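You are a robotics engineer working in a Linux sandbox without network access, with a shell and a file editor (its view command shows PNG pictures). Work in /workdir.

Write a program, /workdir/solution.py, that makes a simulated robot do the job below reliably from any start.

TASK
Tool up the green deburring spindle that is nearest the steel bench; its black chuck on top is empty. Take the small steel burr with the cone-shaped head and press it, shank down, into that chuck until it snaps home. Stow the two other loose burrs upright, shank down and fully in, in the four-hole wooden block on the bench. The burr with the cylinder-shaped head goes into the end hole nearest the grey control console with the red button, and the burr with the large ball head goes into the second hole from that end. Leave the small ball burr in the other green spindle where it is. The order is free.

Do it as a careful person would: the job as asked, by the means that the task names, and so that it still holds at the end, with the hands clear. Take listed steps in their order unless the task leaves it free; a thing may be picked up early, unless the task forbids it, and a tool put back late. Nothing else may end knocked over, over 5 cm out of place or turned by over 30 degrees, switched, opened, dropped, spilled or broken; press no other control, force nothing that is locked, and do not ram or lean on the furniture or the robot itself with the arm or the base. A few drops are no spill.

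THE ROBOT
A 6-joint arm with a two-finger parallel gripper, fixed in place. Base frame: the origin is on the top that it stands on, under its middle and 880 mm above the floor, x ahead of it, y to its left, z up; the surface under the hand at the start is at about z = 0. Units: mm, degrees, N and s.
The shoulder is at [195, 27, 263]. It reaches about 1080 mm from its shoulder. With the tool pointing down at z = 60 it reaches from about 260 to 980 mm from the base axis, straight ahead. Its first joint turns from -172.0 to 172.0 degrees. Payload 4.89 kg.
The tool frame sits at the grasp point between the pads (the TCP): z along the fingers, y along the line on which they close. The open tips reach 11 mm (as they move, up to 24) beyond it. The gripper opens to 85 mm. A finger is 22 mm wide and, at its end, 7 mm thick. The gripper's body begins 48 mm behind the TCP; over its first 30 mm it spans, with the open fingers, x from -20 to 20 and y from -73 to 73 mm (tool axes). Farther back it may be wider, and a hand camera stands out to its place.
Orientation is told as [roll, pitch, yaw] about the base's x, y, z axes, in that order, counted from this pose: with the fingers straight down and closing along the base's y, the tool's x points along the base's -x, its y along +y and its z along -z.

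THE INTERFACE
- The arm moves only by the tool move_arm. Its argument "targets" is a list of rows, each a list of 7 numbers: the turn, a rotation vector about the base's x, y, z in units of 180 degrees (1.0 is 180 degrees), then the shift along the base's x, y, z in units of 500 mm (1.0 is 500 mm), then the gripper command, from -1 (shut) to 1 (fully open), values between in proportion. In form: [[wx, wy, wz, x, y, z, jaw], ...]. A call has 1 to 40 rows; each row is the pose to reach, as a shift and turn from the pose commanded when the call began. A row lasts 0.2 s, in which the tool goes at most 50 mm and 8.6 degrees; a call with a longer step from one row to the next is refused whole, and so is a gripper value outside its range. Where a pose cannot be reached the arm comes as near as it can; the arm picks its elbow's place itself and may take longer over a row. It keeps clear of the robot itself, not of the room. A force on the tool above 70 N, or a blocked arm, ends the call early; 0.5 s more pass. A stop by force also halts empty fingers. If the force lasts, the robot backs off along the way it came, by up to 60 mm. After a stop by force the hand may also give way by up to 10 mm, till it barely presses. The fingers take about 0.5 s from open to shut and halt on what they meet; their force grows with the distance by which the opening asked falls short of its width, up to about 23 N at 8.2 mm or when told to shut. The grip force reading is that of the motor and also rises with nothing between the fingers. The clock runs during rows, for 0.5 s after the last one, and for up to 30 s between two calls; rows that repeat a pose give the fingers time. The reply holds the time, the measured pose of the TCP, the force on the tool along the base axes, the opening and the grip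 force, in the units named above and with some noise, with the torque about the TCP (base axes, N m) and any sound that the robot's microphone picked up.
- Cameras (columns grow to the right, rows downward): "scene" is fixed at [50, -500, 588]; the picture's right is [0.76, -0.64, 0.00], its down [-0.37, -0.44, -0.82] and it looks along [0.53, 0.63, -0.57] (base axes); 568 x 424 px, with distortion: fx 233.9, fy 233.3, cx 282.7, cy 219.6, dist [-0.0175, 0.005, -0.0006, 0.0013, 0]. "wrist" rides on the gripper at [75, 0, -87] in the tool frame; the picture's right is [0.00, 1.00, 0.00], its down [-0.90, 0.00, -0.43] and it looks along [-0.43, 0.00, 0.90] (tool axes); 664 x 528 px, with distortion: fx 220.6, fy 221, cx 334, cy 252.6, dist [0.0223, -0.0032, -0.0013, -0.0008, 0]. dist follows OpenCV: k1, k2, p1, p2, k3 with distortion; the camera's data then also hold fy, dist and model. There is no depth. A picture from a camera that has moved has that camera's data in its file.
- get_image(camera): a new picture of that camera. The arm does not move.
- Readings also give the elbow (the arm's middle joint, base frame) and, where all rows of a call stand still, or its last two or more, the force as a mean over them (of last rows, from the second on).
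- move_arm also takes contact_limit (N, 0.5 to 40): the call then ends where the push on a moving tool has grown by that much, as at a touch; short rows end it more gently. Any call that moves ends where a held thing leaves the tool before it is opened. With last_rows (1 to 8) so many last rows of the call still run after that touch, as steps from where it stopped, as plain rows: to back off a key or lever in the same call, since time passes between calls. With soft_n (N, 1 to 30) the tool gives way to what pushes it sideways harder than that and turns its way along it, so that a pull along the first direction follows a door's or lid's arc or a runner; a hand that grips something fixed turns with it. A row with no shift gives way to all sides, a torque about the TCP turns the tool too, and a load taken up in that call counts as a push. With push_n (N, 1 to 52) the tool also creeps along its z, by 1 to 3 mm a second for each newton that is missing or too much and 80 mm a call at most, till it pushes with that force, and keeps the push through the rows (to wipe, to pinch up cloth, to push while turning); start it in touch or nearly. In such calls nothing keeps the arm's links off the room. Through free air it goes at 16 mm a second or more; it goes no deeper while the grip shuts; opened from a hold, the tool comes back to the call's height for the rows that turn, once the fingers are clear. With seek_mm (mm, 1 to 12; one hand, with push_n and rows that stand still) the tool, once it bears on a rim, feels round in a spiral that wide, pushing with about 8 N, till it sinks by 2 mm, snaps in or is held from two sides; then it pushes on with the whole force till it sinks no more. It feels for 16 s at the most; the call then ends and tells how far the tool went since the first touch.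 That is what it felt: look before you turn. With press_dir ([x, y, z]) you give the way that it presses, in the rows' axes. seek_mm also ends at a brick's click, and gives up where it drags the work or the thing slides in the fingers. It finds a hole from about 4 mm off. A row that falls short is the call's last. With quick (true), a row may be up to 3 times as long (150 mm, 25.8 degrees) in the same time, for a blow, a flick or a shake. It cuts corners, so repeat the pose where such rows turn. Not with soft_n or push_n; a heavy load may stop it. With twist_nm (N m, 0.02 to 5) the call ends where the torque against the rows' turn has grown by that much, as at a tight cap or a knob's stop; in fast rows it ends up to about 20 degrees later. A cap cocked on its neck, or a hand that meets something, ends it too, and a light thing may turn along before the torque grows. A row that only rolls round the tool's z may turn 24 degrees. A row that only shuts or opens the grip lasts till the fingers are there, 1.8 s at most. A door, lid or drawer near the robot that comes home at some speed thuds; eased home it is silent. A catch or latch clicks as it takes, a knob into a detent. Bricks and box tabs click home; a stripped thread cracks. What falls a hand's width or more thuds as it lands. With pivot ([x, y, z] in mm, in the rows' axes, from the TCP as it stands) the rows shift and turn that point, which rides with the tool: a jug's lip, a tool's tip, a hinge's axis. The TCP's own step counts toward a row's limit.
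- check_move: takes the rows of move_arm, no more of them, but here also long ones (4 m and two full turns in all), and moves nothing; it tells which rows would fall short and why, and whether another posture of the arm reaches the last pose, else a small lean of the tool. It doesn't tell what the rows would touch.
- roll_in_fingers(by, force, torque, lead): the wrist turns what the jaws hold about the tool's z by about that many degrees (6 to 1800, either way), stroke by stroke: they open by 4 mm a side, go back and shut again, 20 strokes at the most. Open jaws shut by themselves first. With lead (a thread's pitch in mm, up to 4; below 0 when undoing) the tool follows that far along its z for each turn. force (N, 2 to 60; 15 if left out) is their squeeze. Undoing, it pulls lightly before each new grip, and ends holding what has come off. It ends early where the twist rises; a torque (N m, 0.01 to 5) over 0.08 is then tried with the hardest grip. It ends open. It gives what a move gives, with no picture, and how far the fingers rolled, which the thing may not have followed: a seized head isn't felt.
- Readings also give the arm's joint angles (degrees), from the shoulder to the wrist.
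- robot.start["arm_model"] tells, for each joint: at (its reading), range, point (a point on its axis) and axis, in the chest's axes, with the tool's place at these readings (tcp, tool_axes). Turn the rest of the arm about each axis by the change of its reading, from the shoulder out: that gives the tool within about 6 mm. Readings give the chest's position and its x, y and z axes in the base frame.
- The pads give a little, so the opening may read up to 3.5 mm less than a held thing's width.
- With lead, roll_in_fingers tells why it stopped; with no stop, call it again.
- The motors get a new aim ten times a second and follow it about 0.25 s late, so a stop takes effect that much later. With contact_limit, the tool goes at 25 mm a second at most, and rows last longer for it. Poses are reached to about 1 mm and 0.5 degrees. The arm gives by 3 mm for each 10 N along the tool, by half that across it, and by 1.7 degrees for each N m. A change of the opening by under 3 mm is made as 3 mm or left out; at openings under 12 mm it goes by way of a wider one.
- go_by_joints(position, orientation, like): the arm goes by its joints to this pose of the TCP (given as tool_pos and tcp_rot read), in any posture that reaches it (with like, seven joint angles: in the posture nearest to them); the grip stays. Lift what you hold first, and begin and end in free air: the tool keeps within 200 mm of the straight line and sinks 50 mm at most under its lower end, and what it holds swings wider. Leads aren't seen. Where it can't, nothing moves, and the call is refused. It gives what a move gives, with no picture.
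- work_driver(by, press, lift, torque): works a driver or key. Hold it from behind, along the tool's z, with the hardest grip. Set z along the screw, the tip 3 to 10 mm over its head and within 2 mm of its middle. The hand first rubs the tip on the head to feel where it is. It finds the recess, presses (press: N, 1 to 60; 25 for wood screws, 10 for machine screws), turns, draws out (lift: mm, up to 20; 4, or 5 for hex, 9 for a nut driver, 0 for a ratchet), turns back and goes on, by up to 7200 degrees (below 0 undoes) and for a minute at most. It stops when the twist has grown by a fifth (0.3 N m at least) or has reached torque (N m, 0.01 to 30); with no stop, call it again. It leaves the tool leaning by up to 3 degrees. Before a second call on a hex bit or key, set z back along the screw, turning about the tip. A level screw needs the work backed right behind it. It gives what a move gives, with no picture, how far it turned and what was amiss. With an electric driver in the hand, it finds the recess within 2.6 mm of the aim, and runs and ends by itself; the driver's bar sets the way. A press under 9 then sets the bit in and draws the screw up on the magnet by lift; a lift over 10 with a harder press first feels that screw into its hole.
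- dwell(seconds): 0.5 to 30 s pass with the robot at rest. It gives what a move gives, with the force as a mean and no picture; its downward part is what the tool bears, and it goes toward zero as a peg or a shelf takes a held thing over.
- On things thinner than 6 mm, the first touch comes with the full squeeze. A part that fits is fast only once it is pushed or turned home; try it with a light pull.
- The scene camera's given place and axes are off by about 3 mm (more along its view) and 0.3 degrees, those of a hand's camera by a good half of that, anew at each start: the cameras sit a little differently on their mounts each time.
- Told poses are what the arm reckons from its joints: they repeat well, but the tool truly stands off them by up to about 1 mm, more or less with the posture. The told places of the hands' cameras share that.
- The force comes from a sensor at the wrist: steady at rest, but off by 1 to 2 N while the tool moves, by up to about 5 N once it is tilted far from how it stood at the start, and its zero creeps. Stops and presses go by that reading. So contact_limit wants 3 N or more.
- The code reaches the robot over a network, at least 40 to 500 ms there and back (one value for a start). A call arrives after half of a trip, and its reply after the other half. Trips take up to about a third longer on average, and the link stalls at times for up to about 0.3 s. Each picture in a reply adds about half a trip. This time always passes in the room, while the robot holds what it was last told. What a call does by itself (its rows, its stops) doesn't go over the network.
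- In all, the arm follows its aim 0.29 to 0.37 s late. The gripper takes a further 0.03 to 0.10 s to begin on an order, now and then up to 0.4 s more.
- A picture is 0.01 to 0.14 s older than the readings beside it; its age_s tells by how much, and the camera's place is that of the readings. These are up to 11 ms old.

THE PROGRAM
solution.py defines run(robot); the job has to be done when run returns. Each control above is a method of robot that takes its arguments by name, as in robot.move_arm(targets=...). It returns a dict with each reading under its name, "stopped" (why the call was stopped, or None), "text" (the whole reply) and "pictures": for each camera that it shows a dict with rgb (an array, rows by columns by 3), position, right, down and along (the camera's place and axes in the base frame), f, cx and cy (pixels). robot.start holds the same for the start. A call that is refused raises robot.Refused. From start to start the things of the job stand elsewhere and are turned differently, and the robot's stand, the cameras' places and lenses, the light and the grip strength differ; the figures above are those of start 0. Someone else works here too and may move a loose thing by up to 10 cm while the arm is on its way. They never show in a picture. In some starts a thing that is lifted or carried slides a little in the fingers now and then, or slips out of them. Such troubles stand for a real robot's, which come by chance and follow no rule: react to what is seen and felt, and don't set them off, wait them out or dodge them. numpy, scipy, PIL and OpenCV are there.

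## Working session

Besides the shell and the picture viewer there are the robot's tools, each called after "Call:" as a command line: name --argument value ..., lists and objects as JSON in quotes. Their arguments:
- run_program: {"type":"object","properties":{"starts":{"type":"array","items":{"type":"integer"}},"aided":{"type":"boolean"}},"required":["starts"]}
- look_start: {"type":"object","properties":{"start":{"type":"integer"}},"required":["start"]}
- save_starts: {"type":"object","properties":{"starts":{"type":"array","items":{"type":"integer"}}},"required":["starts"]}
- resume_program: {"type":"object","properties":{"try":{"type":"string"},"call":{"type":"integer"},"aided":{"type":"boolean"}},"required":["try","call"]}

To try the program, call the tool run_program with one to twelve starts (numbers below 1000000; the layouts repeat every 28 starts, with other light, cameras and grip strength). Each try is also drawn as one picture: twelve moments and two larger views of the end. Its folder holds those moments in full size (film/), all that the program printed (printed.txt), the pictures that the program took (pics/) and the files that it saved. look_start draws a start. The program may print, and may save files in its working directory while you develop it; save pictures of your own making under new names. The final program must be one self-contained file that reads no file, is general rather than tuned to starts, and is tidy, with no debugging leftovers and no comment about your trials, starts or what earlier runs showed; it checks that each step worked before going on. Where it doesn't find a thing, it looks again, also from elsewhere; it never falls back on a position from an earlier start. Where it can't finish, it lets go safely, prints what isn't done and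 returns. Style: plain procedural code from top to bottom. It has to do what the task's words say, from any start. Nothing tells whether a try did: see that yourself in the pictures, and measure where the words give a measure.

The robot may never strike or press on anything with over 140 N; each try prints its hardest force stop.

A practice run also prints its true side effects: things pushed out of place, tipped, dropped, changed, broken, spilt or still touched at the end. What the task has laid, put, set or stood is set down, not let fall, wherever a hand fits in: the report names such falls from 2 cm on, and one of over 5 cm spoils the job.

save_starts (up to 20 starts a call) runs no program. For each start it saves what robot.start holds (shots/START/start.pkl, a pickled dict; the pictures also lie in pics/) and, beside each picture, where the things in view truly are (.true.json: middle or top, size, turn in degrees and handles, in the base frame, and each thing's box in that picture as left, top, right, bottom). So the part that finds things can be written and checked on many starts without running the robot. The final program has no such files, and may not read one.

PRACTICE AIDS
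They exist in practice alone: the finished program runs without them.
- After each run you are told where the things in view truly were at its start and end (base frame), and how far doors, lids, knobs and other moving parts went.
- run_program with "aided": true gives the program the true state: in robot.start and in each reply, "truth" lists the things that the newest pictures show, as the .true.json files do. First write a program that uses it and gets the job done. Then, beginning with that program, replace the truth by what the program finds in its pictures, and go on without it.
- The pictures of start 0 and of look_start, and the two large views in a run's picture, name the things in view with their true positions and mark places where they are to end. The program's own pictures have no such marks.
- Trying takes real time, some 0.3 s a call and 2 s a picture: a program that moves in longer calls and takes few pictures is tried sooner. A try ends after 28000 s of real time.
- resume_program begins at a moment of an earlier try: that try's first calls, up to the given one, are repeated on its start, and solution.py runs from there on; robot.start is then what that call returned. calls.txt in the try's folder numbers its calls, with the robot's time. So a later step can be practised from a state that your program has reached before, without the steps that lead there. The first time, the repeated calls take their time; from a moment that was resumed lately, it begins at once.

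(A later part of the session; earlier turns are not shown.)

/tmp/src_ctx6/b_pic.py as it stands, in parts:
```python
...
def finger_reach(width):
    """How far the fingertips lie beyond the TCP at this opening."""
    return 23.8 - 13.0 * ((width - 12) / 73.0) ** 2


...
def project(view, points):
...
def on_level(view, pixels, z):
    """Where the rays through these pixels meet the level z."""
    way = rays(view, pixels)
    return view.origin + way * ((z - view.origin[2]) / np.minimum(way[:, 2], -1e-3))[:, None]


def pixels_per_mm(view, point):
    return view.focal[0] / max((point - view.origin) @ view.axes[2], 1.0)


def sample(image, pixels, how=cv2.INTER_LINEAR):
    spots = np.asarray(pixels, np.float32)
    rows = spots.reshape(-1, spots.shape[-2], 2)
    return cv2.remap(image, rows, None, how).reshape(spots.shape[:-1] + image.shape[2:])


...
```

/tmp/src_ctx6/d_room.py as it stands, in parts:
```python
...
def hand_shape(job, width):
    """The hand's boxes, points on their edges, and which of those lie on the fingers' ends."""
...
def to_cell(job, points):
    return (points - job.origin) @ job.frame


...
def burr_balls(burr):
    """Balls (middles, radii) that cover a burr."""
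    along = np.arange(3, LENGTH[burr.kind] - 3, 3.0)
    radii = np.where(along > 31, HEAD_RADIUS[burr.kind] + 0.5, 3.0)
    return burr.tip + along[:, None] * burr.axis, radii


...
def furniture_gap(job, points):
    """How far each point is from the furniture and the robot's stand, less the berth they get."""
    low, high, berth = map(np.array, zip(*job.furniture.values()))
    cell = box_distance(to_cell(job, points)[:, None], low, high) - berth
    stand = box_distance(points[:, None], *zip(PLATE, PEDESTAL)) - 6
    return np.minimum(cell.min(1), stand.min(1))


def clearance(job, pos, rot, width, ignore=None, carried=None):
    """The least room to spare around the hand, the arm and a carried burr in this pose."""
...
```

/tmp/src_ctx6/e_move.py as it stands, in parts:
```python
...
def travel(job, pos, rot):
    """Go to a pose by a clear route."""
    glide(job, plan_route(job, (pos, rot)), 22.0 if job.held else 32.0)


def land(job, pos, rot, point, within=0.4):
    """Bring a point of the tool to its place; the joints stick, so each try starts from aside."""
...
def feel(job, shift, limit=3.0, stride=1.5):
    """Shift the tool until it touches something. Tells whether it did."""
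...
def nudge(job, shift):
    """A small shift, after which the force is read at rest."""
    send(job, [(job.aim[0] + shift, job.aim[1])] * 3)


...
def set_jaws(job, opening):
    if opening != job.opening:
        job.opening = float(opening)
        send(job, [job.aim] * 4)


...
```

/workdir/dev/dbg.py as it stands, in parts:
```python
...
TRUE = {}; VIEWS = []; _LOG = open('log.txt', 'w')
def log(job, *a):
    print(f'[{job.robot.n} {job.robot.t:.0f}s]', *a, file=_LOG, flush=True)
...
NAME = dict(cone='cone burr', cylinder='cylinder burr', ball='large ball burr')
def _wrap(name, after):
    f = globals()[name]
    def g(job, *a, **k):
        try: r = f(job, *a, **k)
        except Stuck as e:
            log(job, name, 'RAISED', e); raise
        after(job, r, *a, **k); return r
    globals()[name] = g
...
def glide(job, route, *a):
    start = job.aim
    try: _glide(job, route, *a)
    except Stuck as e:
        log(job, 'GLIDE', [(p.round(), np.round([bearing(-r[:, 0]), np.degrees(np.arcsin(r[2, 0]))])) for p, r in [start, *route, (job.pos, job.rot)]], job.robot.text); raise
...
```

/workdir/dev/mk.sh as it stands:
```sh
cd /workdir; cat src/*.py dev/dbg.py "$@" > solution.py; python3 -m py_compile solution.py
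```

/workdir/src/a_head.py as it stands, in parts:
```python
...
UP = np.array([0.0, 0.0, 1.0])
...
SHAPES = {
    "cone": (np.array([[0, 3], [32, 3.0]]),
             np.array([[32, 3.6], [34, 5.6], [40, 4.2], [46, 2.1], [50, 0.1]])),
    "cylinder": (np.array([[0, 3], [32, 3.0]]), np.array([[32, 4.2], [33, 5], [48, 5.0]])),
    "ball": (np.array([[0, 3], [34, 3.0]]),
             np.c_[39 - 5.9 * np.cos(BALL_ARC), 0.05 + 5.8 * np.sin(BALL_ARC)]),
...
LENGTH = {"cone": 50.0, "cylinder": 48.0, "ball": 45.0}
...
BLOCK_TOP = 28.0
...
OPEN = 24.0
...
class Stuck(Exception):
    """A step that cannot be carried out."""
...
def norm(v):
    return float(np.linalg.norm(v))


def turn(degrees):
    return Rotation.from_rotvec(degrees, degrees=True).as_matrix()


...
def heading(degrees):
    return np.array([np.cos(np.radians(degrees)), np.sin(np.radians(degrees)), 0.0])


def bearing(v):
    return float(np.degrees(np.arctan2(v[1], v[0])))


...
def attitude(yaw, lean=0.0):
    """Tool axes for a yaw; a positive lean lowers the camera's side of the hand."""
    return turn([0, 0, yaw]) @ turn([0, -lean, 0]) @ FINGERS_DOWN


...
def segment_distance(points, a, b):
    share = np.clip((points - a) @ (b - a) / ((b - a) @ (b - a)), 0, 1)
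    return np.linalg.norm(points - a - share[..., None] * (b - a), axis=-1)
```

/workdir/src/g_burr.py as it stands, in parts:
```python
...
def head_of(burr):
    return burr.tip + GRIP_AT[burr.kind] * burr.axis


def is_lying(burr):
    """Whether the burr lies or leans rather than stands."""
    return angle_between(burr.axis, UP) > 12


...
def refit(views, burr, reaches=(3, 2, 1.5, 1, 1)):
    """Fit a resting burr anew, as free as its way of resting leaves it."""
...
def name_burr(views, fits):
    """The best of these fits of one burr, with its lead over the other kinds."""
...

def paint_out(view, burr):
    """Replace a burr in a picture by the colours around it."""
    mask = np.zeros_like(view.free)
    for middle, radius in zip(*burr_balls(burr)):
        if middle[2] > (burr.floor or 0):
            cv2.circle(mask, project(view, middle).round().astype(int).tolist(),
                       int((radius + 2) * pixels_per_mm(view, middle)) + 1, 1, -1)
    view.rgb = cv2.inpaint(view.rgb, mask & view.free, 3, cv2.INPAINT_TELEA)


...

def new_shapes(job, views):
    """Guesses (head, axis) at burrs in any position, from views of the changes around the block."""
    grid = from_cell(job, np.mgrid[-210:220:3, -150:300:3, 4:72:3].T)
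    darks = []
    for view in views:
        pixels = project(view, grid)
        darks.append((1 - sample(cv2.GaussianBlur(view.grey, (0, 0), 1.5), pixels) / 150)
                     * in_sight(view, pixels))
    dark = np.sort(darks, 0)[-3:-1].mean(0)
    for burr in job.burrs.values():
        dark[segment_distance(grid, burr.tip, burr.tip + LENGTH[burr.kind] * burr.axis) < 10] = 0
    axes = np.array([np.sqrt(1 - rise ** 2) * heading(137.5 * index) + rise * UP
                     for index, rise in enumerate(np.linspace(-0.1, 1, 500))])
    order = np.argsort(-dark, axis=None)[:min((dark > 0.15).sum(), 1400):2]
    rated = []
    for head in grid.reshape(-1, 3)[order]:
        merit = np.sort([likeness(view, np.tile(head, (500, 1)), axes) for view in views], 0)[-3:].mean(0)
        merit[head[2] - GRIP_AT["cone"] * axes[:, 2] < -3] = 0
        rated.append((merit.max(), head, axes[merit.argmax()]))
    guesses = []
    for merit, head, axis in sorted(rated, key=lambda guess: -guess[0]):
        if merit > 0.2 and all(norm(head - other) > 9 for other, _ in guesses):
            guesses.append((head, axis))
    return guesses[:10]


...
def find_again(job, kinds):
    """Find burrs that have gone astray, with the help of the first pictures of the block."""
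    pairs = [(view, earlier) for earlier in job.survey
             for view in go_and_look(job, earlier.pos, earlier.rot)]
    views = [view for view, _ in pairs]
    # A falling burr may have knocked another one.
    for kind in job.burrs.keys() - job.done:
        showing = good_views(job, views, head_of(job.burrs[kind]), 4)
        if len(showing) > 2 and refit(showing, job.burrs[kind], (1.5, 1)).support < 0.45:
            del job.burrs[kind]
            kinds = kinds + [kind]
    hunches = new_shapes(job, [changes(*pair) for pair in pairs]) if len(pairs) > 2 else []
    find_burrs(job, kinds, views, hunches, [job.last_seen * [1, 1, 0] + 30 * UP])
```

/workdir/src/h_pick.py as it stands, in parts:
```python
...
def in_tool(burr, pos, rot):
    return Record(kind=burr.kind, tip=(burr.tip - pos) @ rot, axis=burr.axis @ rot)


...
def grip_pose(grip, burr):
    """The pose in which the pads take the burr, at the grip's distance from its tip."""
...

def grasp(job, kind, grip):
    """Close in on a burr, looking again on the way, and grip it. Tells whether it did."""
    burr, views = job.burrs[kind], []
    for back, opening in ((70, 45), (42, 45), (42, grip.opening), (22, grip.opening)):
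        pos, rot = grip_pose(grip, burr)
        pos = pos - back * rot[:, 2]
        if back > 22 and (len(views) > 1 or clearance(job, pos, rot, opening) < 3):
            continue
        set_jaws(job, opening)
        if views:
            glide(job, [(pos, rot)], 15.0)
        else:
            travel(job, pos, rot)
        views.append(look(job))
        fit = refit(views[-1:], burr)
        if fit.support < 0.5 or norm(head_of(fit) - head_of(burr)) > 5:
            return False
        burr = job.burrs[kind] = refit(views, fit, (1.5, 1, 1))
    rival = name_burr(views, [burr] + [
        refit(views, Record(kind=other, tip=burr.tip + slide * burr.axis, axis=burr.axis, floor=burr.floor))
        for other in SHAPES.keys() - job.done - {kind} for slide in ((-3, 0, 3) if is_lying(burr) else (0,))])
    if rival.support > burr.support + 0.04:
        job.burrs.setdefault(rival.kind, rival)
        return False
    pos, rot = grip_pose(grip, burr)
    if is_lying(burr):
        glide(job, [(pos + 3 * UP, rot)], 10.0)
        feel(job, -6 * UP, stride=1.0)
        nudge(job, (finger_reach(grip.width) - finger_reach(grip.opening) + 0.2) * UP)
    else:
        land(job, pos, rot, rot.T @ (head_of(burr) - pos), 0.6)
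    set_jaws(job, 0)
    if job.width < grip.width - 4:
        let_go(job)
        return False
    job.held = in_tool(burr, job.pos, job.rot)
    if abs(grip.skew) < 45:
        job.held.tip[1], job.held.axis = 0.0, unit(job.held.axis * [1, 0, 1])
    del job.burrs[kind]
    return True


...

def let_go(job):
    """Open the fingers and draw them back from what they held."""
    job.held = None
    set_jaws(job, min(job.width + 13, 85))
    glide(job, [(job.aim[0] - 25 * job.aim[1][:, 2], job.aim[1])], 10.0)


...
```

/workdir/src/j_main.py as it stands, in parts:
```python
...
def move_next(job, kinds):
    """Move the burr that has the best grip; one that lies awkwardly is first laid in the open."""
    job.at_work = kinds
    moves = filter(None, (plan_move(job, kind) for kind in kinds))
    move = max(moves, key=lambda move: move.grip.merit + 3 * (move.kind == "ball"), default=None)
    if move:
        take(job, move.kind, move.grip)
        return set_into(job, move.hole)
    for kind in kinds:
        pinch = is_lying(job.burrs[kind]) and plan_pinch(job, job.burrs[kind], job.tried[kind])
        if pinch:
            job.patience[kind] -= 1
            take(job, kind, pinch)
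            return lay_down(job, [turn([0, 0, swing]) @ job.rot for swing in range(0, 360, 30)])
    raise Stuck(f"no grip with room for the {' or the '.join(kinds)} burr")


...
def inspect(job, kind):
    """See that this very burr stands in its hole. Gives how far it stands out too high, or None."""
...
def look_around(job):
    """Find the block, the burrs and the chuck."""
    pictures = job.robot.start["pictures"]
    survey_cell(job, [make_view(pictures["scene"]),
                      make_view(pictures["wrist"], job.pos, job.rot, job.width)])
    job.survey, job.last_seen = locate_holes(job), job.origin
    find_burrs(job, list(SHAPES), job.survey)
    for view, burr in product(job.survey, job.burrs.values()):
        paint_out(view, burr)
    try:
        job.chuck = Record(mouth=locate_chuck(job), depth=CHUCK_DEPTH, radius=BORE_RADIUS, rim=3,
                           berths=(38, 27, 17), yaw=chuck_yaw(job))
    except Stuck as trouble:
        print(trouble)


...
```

View /tmp/a.png

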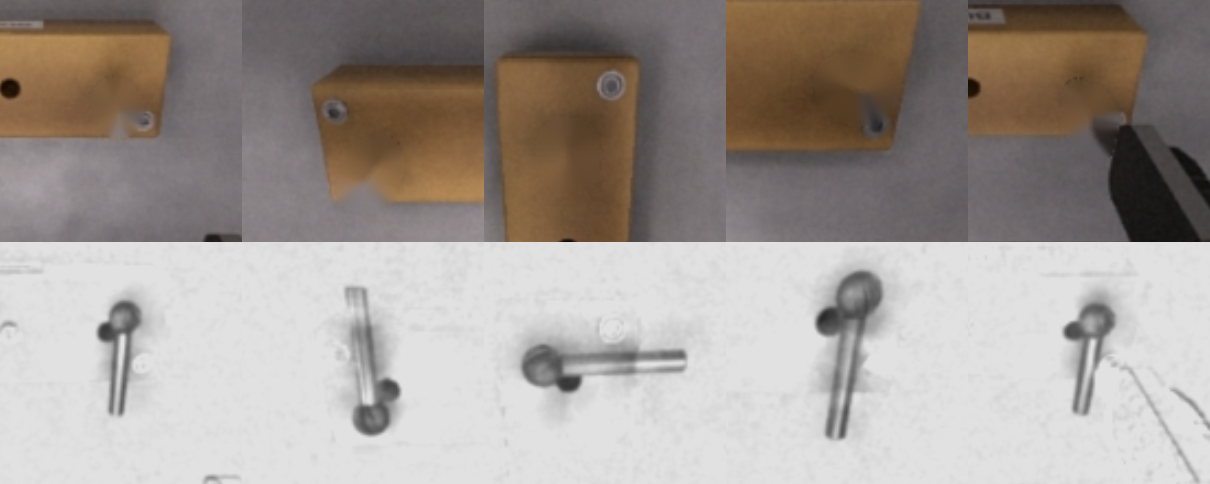

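```bash
cd /workdir && python3 - <<'E'
p='src/g_burr.py'; s=open(p).read()
a=s.index('def paint_out'); b=s.index('def new_shapes')
s=s[:a]+'''def known_burrs(job, view):
    """A mask of the known burrs in a view."""
    mask = np.zeros_like(view.free)
    for burr in job.burrs.values():
        for middle, radius in zip(*burr_balls(burr)):
            scale = pixels_per_mm(view, middle)
            if middle[2] > (burr.floor or 0) and scale < 5:
                cv2.circle(mask, project(view, middle).round().astype(int).tolist(),
                           int((radius + 2.5) * scale) + 1, 1, -1)
    return mask & view.free


def changes(job, view, earlier):
    """A view divided by an earlier one from the same pose, so that only what is new stays dark."""
    pixels = np.moveaxis(np.indices(view.grey.shape)[::-1], 0, -1)
    places = on_level(view, pixels, BLOCK_TOP / 2).reshape(*view.grey.shape, 3)
    now, before = (cv2.GaussianBlur(each.rgb @ np.float32([0.7, 0.3, 0]), (0, 0), 0.6)
                   for each in (view, earlier))
    ratio = (now + 15) / (sample(before, project(earlier, places)) + 15)
    grey = 150 * np.clip(ratio / np.median(ratio[view.free > 0]), known_burrs(job, view), 1)
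    return Record(**{**vars(view), "grey": grey, "free": view.free & earlier.free})


'''+s[b:]
s=s.replace('''    for burr in job.burrs.values():
        dark[segment_distance(grid, burr.tip, burr.tip + LENGTH[burr.kind] * burr.axis) < 10] = 0
''','')
s=s.replace('[changes(*pair) for pair in pairs]','[changes(job, *pair) for pair in pairs]')
open(p,'w').write(s)
p='src/j_main.py'; s=open(p).read()
s=s.replace('''    for view, burr in product(job.survey, job.burrs.values()):
        paint_out(view, burr)
''','''    for view in job.survey:
        view.rgb = cv2.inpaint(view.rgb, known_burrs(job, view), 3, cv2.INPAINT_TELEA)
''')
s=s.replace('''    raise Stuck(f"no grip with room''','''    for kind in kinds:
        poses = is_lying(job.burrs[kind]) and plan_shove(job, job.burrs[kind])
        if poses:
            job.patience[kind] -= 2
            return shove(job, kind, *poses)
    raise Stuck(f"no grip with room''')
s=s.replace('one that lies awkwardly is first laid in the open.','one that lies awkwardly is first got into the open.')
open(p,'w').write(s)

p='src/h_pick.py'; s=open(p).read()
s=s.replace('''def grasp(job, kind, grip):''','''def plan_shove(job, burr):
    """The first and last pose in which the shut fingers sweep a lying burr into the open, or None."""
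    spots, shoves = burr_balls(burr)[0], []
    for course, swing, lean in product(range(0, 360, 90), range(0, 360, 90), (0, 15, 30, 42)):
        way = job.frame @ heading(course)
        rot = turn(lean * np.cross(UP, way)) @ attitude(bearing(way) + swing)
        low = (hand_shape(job, 0)[1] @ rot[2]).min()
        for spot, back, aside in product(spots[[0, -2]], (16, 24, 34), (0, -4, 4, -8, 8, -12, 12)):
            pos = spot - finger_reach(0) * rot[:, 2] - back * way + aside * np.cross(UP, way)
            pos[2] = 1 - low
            if clearance(job, pos, rot, 0) > -1:
                bite = -min(clearance(job, pos + step * way, rot, 0) for step in (12, 20, 28))
                for stroke in (60, 100, 140) if bite > 5 else ():
                    room = min(clearance(job, pos + step * way, rot, 0, burr.kind)
                               for step in range(0, stroke + 1, 10))
                    open_by = furniture_gap(job, spots + (stroke - back) * way).min()
                    merit = min(room, 2) + min(bite, 8) + 0.2 * min(open_by, 35) - 0.03 * lean
                    if room > -1 and open_by > 8:
                        shoves.append((merit - 0.01 * stroke, (pos, rot), (pos + stroke * way, rot)))
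    return max(shoves, key=lambda shove: shove[0])[1:] if shoves else None


def shove(job, kind, start, end):
    """Sweep a lying burr along the bench with the shut fingers; it has to be found anew."""
    pos, rot = start
    set_jaws(job, min(job.opening, OPEN))
    travel(job, pos + 45 * UP, rot)
    set_jaws(job, 0)
    job.last_seen = head_of(job.burrs.pop(kind))
    if feel(job, -50 * UP) and job.pos[2] < pos[2] + 2.5:
        nudge(job, 1.5 * UP)
        feel(job, end[0] - pos, 8.0, 4.0)
        job.last_seen = job.pos + finger_reach(0) * rot[:, 2]
    glide(job, [(job.aim[0] - 25 * rot[:, 2], rot)], 10.0)


def touch_down(job, grip, burr):
    """Lower the open fingers around a lying burr to just over what it lies on. Tells whether they got there."""
    pos, rot = grip_pose(grip, burr)
    play = ((grip.opening - grip.width) / 2 - 1.5) * rot[:, 1]
    pos = max((pos + share * play for share in (0, 0.3, -0.3, 0.6, -0.6, 1, -1)),
              key=lambda pos: min(clearance(job, pos + 3 * UP, rot, grip.opening, burr.kind), 1.5))
    glide(job, [(pos - 22 * rot[:, 2], rot)], 10.0)
    if feel(job, pos + 3 * UP - job.aim[0], 5.0, 3.0) and job.pos[2] > pos[2] + 4:
        return False
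    feel(job, -6 * UP, stride=1.0)
    nudge(job, (finger_reach(grip.width) - finger_reach(grip.opening) + 0.2) * UP)
    return True


def grasp(job, kind, grip):''')
a=s.index('        fit = refit(views[-1:], burr)'); b=s.index('    job.held = in_tool(burr, job.pos, job.rot)')
s=s[:a]+'''        fit = refit(views[-1:], burr)
        if fit.support < 0.33 or norm(head_of(fit) - head_of(burr)) > 5:
            return False
        if fit.support > 0.5:
            burr = job.burrs[kind] = refit(views, fit, (1.5, 1, 1))
    slides = (-3, 0, 3) if is_lying(burr) else (0,)
    best = name_burr(views, [refit(views, Record(kind=other, tip=burr.tip + slide * burr.axis,
                                                 axis=burr.axis, floor=burr.floor))
                             for other in SHAPES.keys() - job.done for slide in slides])
    if best.kind != kind and best.support > max(0.6, burr.support + 0.04) and best.lead > 0.04:
        job.burrs.setdefault(best.kind, best)
        return False
    if not is_lying(burr):
        pos, rot = grip_pose(grip, burr)
        land(job, pos, rot, rot.T @ (head_of(burr) - pos), 0.6)
    if not is_lying(burr) or touch_down(job, grip, burr):
        set_jaws(job, 0)
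    if job.opening > 0 or job.width < grip.width - 4:
        let_go(job, grip.opening)
        return False
'''+s[b:]
s=s.replace('''def let_go(job):
    """Open the fingers and draw them back from what they held."""
    job.held = None
    set_jaws(job, min(job.width + 13, 85))''','''def let_go(job, opening=None):
    """Open the fingers and draw them back from what they held."""
    job.held = None
    set_jaws(job, opening or min(job.width + 13, 85))''')
open(p,'w').write(s)
E
cat dev/cover.py
```

```text
__name__='x'
exec(open('/workdir/dev/lay.py').read())
import sys, time
def rand_burr(job, rng, kind):
    while True:
        c=np.array([rng.uniform(-110,95),rng.uniform(-104,130),0]); a=rng.uniform(0,360)
        b=on_bench(kind,from_cell(job,c),unit(heading(a)+0.065*UP))
        s,r=burr_balls(b); cell=to_cell(job,s)
        def gap(b):
            s,r=burr_balls(b); cell=to_cell(job,s)
            return min((box_distance(cell,lo,hi)-r+(0.5)).min() for lo,hi in (((-20,-75,-9),(20,75,28)),((-35,-530,-9),(96,-104,222)),((-370,-520,-9),(-104,-110,42))))
        if gap(b)<0 or cell[:,0].max()>100: continue
        if box_distance(s*[1,1,0]+90*UP,*PLATE).min()<0: continue
        # roll on for some way, stopping at what it meets
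        apex=b.tip-42*b.axis*[1,1,0]; sense=rng.choice([-1,1])
        for k in range(int(rng.exponential(25))):
            R=turn([0,0,sense*0.7]); n=Record(kind=kind,tip=apex+R@(b.tip-apex),axis=R@b.axis,floor=None)
            if gap(n)<0: break
            b=n
        if to_cell(job,burr_balls(b)[0])[:,0].max()<100: return b
if __name__=='x' and len(sys.argv)>1 and sys.argv[0].endswith('cover.py'):
  ims=[]
  for s in map(int,sys.argv[1:]):
    job=layout(s); job.furniture['spindle frame']=((100,70,0),(900,480,25),4.); rng=np.random.default_rng(s); job.burrs={}
    im=np.full((620,620,3),255,np.uint8); P=lambda c:(int((c[0]+170)*2),int((170-c[1])*2))
    for lo,hi,_ in job.furniture.values(): cv2.rectangle(im,P(lo),P(hi),(150,150,150))
    cv2.polylines(im,[np.array([P(to_cell(job,np.array([x,y,0.]))) for x,y in ((-122,-220),(150,-220),(150,125),(-122,125))])],True,(200,100,0))
    n=[0,0,0]; t0=time.time()
    for k in range(150):
        b=rand_burr(job,rng,'ball'); job.burrs={'ball':b}
        g=plan_grip(job,b,block_hole(job,1))
        d=None if g or 0 else plan_pinch(job,b)
        i=0 if g else 1 if d else 2; n[i]+=1
        if d: print(d.at,d.skew,d.lean,d.shift,d.opening,round(d.merit),end='; ')
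        col=((0,170,0),(255,120,0),(0,0,255))[i]
        cv2.line(im,P(to_cell(job,b.tip)),P(to_cell(job,head_of(b))),col,1); cv2.circle(im,P(to_cell(job,head_of(b))),4,col,-1)
    print(s,n,f'{time.time()-t0:.0f}s'); ims.append(im)
  sheet(ims,2)
```

```bash
cd /workdir && python3 - <<'E'
p='src/h_pick.py'; s=open(p).read()
a=s.index('    best = name_burr(views, [refit(views, Record(kind=other'); b=s.index('        job.burrs.setdefault')
s=s[:a]+'''    fits = [refit(views, Record(kind=other, tip=burr.tip + slide * burr.axis, axis=burr.axis,
                                floor=burr.floor)) for other in SHAPES.keys() - job.done for slide in slides]
    best = name_burr(views, fits)
    if best.support > max(0.6, *(fit.support + 0.04 for fit in fits if fit.kind == kind)):
'''+s[b:]
open(p,'w').write(s)
p='dev/cover.py'; s=open(p).read()
s=s.replace("rng.uniform(-110,95),rng.uniform(-104,130)","rng.normal(-10,40),rng.normal(-25,40)")
s=s.replace("n=[0,0,0]","n=[0,0,0,0]").replace("range(150)","range(100)")
s=s.replace("        i=0 if g else 1 if d else 2; n[i]+=1\n        if d: print(d.at,d.skew,d.lean,d.shift,d.opening,round(d.merit),end='; ')\n        col=((0,170,0),(255,120,0),(0,0,255))[i]","""        sh=None if g or d else plan_shove(job,b)
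        i=0 if g else 1 if d else 2 if sh else 3; n[i]+=1
        if sh: cv2.arrowedLine(im,*[P(to_cell(job,p+24*r[:,2])) for p,r in sh],(220,200,220),1,tipLength=.03)
        col=((0,170,0),(255,120,0),(200,0,200),(0,0,255))[i]""")
open(p,'w').write(s)
E
time python3 dev/cover.py 2 8
```

```text
2 [50, 34, 2, 14] 96s
8 [50, 32, 1, 17] 87s
real	3m3.327s
user	3m3.408s
sys	0m0.056s
```

View /tmp/a.png

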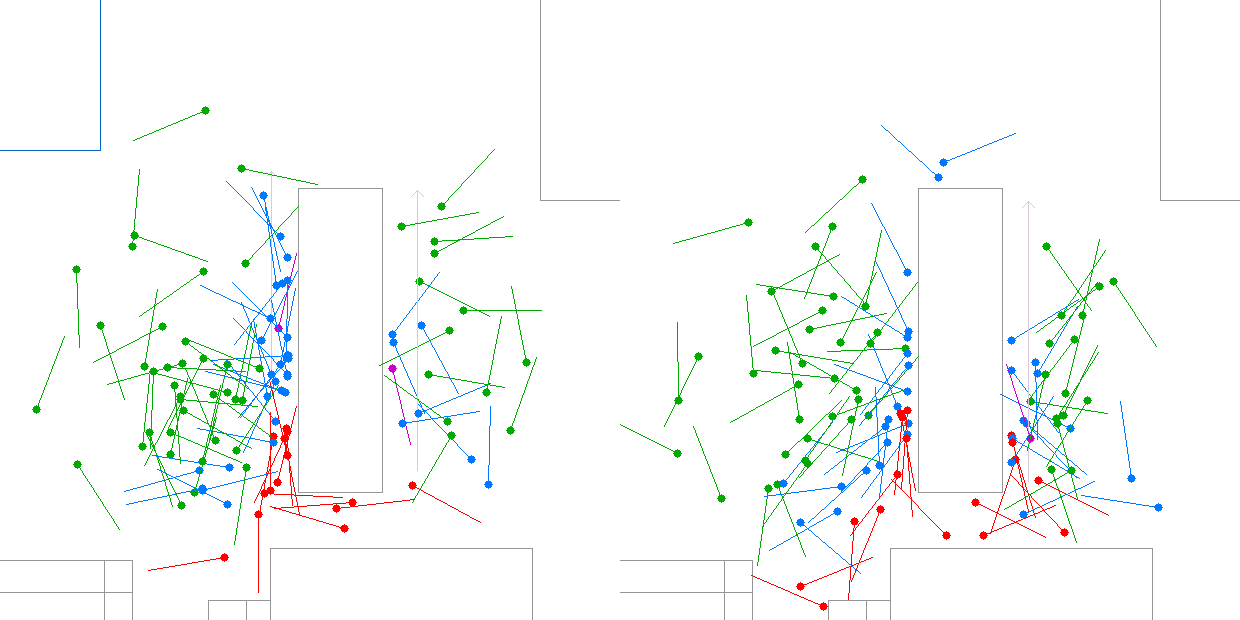

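```bash
cd /workdir && for d in 039_start2 040_start2 041_start2; do echo == $d; awk '/^def (plan_rake|rake|plan_drag|drag)/,/^$/' runs/$d/solution.py | head -50; grep -E "rake|drag" runs/$d/log.txt | cut -c1-200 | head -12; done; tail -30 runs/041_start2/solution.py; cat runs/041_start2/log.txt | tail -20 | cut -c1-200
```

```text
== 039_start2
def rake_poses(burr, way):
    """Poses of the shut fingers that move a burr this way, and whether they bear on its top.

def plan_rake(job, burr):
    """The stroke that gives a lying burr the most room for a grip, or None."""
    least, strokes = min(burr_gap(job, burr), 2) - 0.4, []
    for degrees in (*(bearing(job.frame[:, 0]) + np.arange(0, 360, 15)),
                    bearing(burr.axis), bearing(-burr.axis)):
        for length in range(5, 170, 5):
            moved = shifted(burr, length * heading(degrees))
            if burr_gap(job, moved) < least:
                break
            if length % 15 == 10:
                strokes.append((min(grip_room(job, moved), 12) - 0.05 * length, length, degrees))
    now, barred = grip_room(job, burr), set()
    for merit, length, degrees in sorted(strokes, reverse=True):
        if merit > now and degrees not in barred:
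            shift = length * heading(degrees)
            for (pos, rot), on_top in rake_poses(burr, heading(degrees)):
                if clearance(job, pos, rot, 0, burr.kind if on_top else None) > -1 and all(
                        clearance(job, pos + step, rot, 0, burr.kind) > -1
                        for step in (10 * UP, 10 * UP - 25 * rot[:, 2], *np.linspace(shift, 0, 6))):
                    return Record(pos=pos, rot=rot, shift=shift)
            barred.add(degrees)
    return None

def rake(job, kind):
    """Move a burr that lies where it cannot be gripped."""
    job.at_work = [kind]
    job.patience[kind] -= 1
    job.tried[kind].clear()
    stroke = plan_rake(job, job.burrs[kind])
    if stroke is None:
        raise Stuck(f"no room to take the {kind} burr")
    set_jaws(job, 0)
    over = stroke.pos + 10 * UP
    travel(job, over - 25 * stroke.rot[:, 2], stroke.rot)
    glide(job, [(over, stroke.rot)], 10.0)
    job.last_seen = head_of(job.burrs.pop(kind))
    start = job.pos
    if feel(job, -15 * UP, 3.0, 1.0):
        feel(job, stroke.shift, 12.0, 3.0)
    job.last_seen = job.last_seen + (job.pos - start) * [1, 1, 0]
    glide(job, [(job.aim[0] + 12 * UP, stroke.rot)], 6.0)

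[287 863s]  rake [31. 11.  5.] -128 (array([34., 43.,  0.]), array([ 0.,  0., -1.]), array([0.6, 0.8, 0. ]))
[293 886s]  raked [65. 54.  5.]
== 040_start2
def rake_poses(burr, way):
    """Poses of the shut fingers that move a burr this way, and whether they bear on its top.

def plan_rake(job, burr):
    """The stroke that gives a lying burr the most room for a grip, or None."""
    least, strokes = min(burr_gap(job, burr), 2) - 0.4, []
    for degrees in (*(bearing(job.frame[:, 0]) + np.arange(0, 360, 15)),
                    bearing(burr.axis), bearing(-burr.axis)):
        for length in range(5, 170, 5):
            moved = shifted(burr, length * heading(degrees))
            if burr_gap(job, moved) < least:
                break
            if length % 15 == 10:
                strokes.append((min(grip_room(job, moved), 12) - 0.05 * length, length, degrees))
    now, barred = grip_room(job, burr), set()
    for merit, length, degrees in sorted(strokes, reverse=True):
        if merit > now and degrees not in barred:
            shift = length * heading(degrees)
            for (pos, rot), on_top in rake_poses(burr, heading(degrees)):
                if clearance(job, pos, rot, 0, burr.kind if on_top else None) > -1 and all(
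                        clearance(job, pos + step, rot, 0, burr.kind) > -1
                        for step in (10 * UP, 10 * UP - 25 * rot[:, 2], *np.linspace(shift, 0, 6))):
                    return Record(pos=pos, rot=rot, shift=shift)
            barred.add(degrees)
    return None

def rake(job, kind):
    """Move a burr that lies where it cannot be gripped."""
    job.at_work = [kind]
    job.patience[kind] -= 1
    job.tried[kind].clear()
    stroke = plan_rake(job, job.burrs[kind])
    if stroke is None:
        raise Stuck(f"no room to take the {kind} burr")
    set_jaws(job, 0)
    over = stroke.pos + 10 * UP
    travel(job, over - 25 * stroke.rot[:, 2], stroke.rot)
    glide(job, [(over, stroke.rot)], 10.0)
    job.last_seen = head_of(job.burrs.pop(kind))
    start = job.pos
    if feel(job, -15 * UP, 3.0, 1.0):
        feel(job, stroke.shift, 12.0, 3.0)
    job.last_seen = job.last_seen + (job.pos - start) * [1, 1, 0]
    glide(job, [(job.aim[0] + 12 * UP, stroke.rot)], 6.0)

== 041_start2
def rake_poses(burr, way):
    """Poses of the shut fingers that move a burr this way, and whether they bear on its top.

def plan_rake(job, burr):
    """The stroke that gives a lying burr the most room for a grip, or None."""
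    least, strokes = min(burr_gap(job, burr), 2) - 0.4, []
    for degrees in (*(bearing(job.frame[:, 0]) + np.arange(0, 360, 15)),
                    bearing(burr.axis), bearing(-burr.axis)):
        for length in range(5, 170, 5):
            moved = shifted(burr, length * heading(degrees))
            if burr_gap(job, moved) < least:
                break
            if length % 15 == 10:
                strokes.append((min(grip_room(job, moved), 12) - 0.05 * length, length, degrees))
    now, barred = grip_room(job, burr), set()
    for merit, length, degrees in sorted(strokes, reverse=True):
        if merit > now and degrees not in barred:
            shift = length * heading(degrees)
            for (pos, rot), on_top in rake_poses(burr, heading(degrees)):
                if clearance(job, pos, rot, 0, burr.kind if on_top else None) > -1 and all(
                        clearance(job, pos + step, rot, 0, burr.kind) > -1
                        for step in (10 * UP, 10 * UP - 25 * rot[:, 2], *np.linspace(shift, 0, 6))):
                    return Record(pos=pos, rot=rot, shift=shift)
            barred.add(degrees)
    return None

def rake(job, kind):
    """Move a burr that lies where it cannot be gripped."""
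    job.at_work = [kind]
    job.patience[kind] -= 1
    job.tried[kind].clear()
    stroke = plan_rake(job, job.burrs[kind])
    if stroke is None:
        raise Stuck(f"no room to take the {kind} burr")
    set_jaws(job, 0)
    over = stroke.pos + 10 * UP
    travel(job, over - 25 * stroke.rot[:, 2], stroke.rot)
    glide(job, [(over, stroke.rot)], 10.0)
    job.last_seen = head_of(job.burrs.pop(kind))
    start = job.pos
    if feel(job, -15 * UP, 3.0, 1.0):
        feel(job, stroke.shift, 12.0, 3.0)
    job.last_seen = job.last_seen + (job.pos - start) * [1, 1, 0]
    glide(job, [(job.aim[0] + 12 * UP, stroke.rot)], 6.0)

def load_job(robot, d):
    job = Record(**_pickle.load(open(f'/workdir/runs/{d}/job.pkl', 'rb'))); job.robot = robot
    take_readings(job, robot.start); job.aim = job.pos, job.rot
    return job
def tell(job, tag, kind='cylinder'):
    TRUE.pop(NAME[kind], None); look(job); t = TRUE.get(NAME[kind])
    log(job, tag, job.force, job.width, t and ((np.array(t['centre']) - job.pos) @ job.rot).round(1), t and t['tilt'], 'lean', round(np.degrees(np.arcsin(job.rot[2, 0]))))
def run(robot):
    robot = Spy(robot); job = load_job(robot, '039_start2'); job.opening = 0; job.burrs = {}
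    glide(job, [(job.aim[0] + 60 * UP, job.aim[1])])
    tipp = np.array([0, 0, finger_reach(0)])
    for yaw, zs in ((-90, (26, 23, 20, 16, 11, 6, 2)), (0, (26, 22, 2))):
        rot = attitude(bearing(job.frame[:, 0]) + yaw)
        travel(job, from_cell(job, [-45, 10, 60]) - rot @ tipp, rot)
        for z in zs:
            glide(job, [(from_cell(job, [-42, 10, z]) - rot @ tipp, rot)], 10.)
            t = feel(job, 22 * job.frame[:, 0], 3.0, 0.7); force_at_rest(job)
            log(job, yaw, z, t, to_cell(job, job.pos + job.rot @ tipp).round(1), job.force)
            glide(job, [(from_cell(job, [-42, 10, z]) - rot @ tipp, rot)], 10.)
    base = attitude(bearing(job.frame[:, 0]) - 90)
    for name, axis in (('lean', 1), ('roll', 0)):
        for a in (0, 15, 30, 42) if axis else (15, 25, 35):
            rot = turn(a * base[:, axis] * (1 if axis else 1)) @ base
            low = np.r_[-np.sign(rot[2, :2].round(2)) * (11, 7), finger_reach(0)]
            try:
                travel(job, from_cell(job, [-75, 20, 8]) - rot @ low, rot)
                t = feel(job, -14 * UP, 3.0, .7); force_at_rest(job)
                log(job, name, a, t, to_cell(job, job.pos + job.rot @ low).round(1), job.force)
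                glide(job, [(job.aim[0] + 30 * UP, rot)], 10.)
            except Stuck as e: log(job, name, a, e)
[5 891s] -90 26 True [-25.9   9.9  26. ] [-0.5  1.2 -1.1]
[9 901s] -90 23 True [-26.    9.8  23. ] [-0.9  0.7 -0.9]
[13 910s] -90 20 True [-31.1  10.   20.2] [-0.5 -1.1 -0.8]
[17 919s] -90 16 True [-32.2  10.2  15.6] [-0.5  0.  -1.6]
[21 927s] -90 11 True [-32.3   9.8  10.9] [-0.6  0.6 -0.7]
[25 935s] -90 6 True [-32.3   9.9   5.8] [ 0.   0.1 -0.9]
[29 944s] -90 2 True [-32.3  10.1   1.8] [-0.5  0.6 -0.9]
[34 961s] 0 26 True [-30.8   9.9  25.8] [-0.6 -0.2 -0.6]
[38 970s] 0 22 True [-30.9  10.1  22.2] [-0.4  0.4 -1.6]
[42 980s] 0 2 True [-30.9   9.9   1.9] [-1.1  0.5 -0.4]
[46 993s] lean 0 True [-74.8  19.7   0.3] [-0.5  0.2  0.1]
[50 1002s] lean 15 True [-74.6  20.1   0. ] [ 0.6  1.3 -1.9]
[51 1004s] lean 30 no room for the hand where it is to go
[51 1004s] lean 42 no room for the hand where it is to go
[54 1012s] roll 15 True [-74.9  19.8  -0.7] [-0.4  0.5  0.5]
[58 1021s] roll 25 True [-74.7  20.   -1.3] [-0.4  1.5  1.2]
[62 1030s] roll 35 True [-75.3  20.1  -0.5] [0.1 0.  1.2]
```

```bash
cd /workdir && cat >> dev/dbg.py <<'E'
def _fa(job, r, kinds):
    for kind in kinds:
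        b = job.burrs.get(kind); t = TRUE.get(NAME[kind])
        log(job, 'REFOUND', kind, b and (round(b.support, 2), to_cell(job, head_of(b)).round(), round(bearing(b.axis @ job.frame))), 'true', t and (to_cell(job, np.array(t['centre'])).round(), t.get('tilt')))
_wrap('find_again', _fa)
_wrap('shove', lambda job, r, k, a, b: log(job, ' shove', to_cell(job, a[0]).round(), to_cell(job, job.pos).round()))
_wrap('touch_down', lambda job, r, *a: r or log(job, ' touch_down False'))
E
cat > dev/sum2.sh <<'E'
n=${1:-$(ls /workdir/runs | tail -1 | cut -d_ -f1)}
for d in /workdir/runs/${n}_*; do echo "== ${d##*/} $(grep -c lower_straight $d/log.txt)low $(grep -c tilt_in $d/log.txt)tilt $(grep -c straighten $d/log.txt)str"; grep -E "REFOUND|RAISED|pinch|laid|shove|DONE|False|None$|!! [^N]|aside|holds_fast|inspect.* (None|[1-9])" $d/log.txt | grep -v -E "GLIDE|\] move|left the tool" | sed -E "s/ +/ /g; s/^\[([0-9]+) [0-9]+s\]/\1/; s/\[ /[/g; s/ \]/]/g; s/array//g; s/np.float64//g; s/\.,//g; s/\.\]/]/g; s/[()]//g; s/ ,/,/g; s/ burr slipped out of the fingers/ SLIP/; s/RAISED the//" | cut -c1-110 | tr '\n' ';'; echo; done
E
sed -i 's/_wrap(.inspect., lambda job, r, kind: log(job, . inspect., kind, r and round(r, 1), .*/_wrap("inspect", lambda job, r, kind: log(job, " inspect", kind, r and round(r, 1)))/' dev/dbg.py; sh dev/mk.sh
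```

```text
(no output)
```

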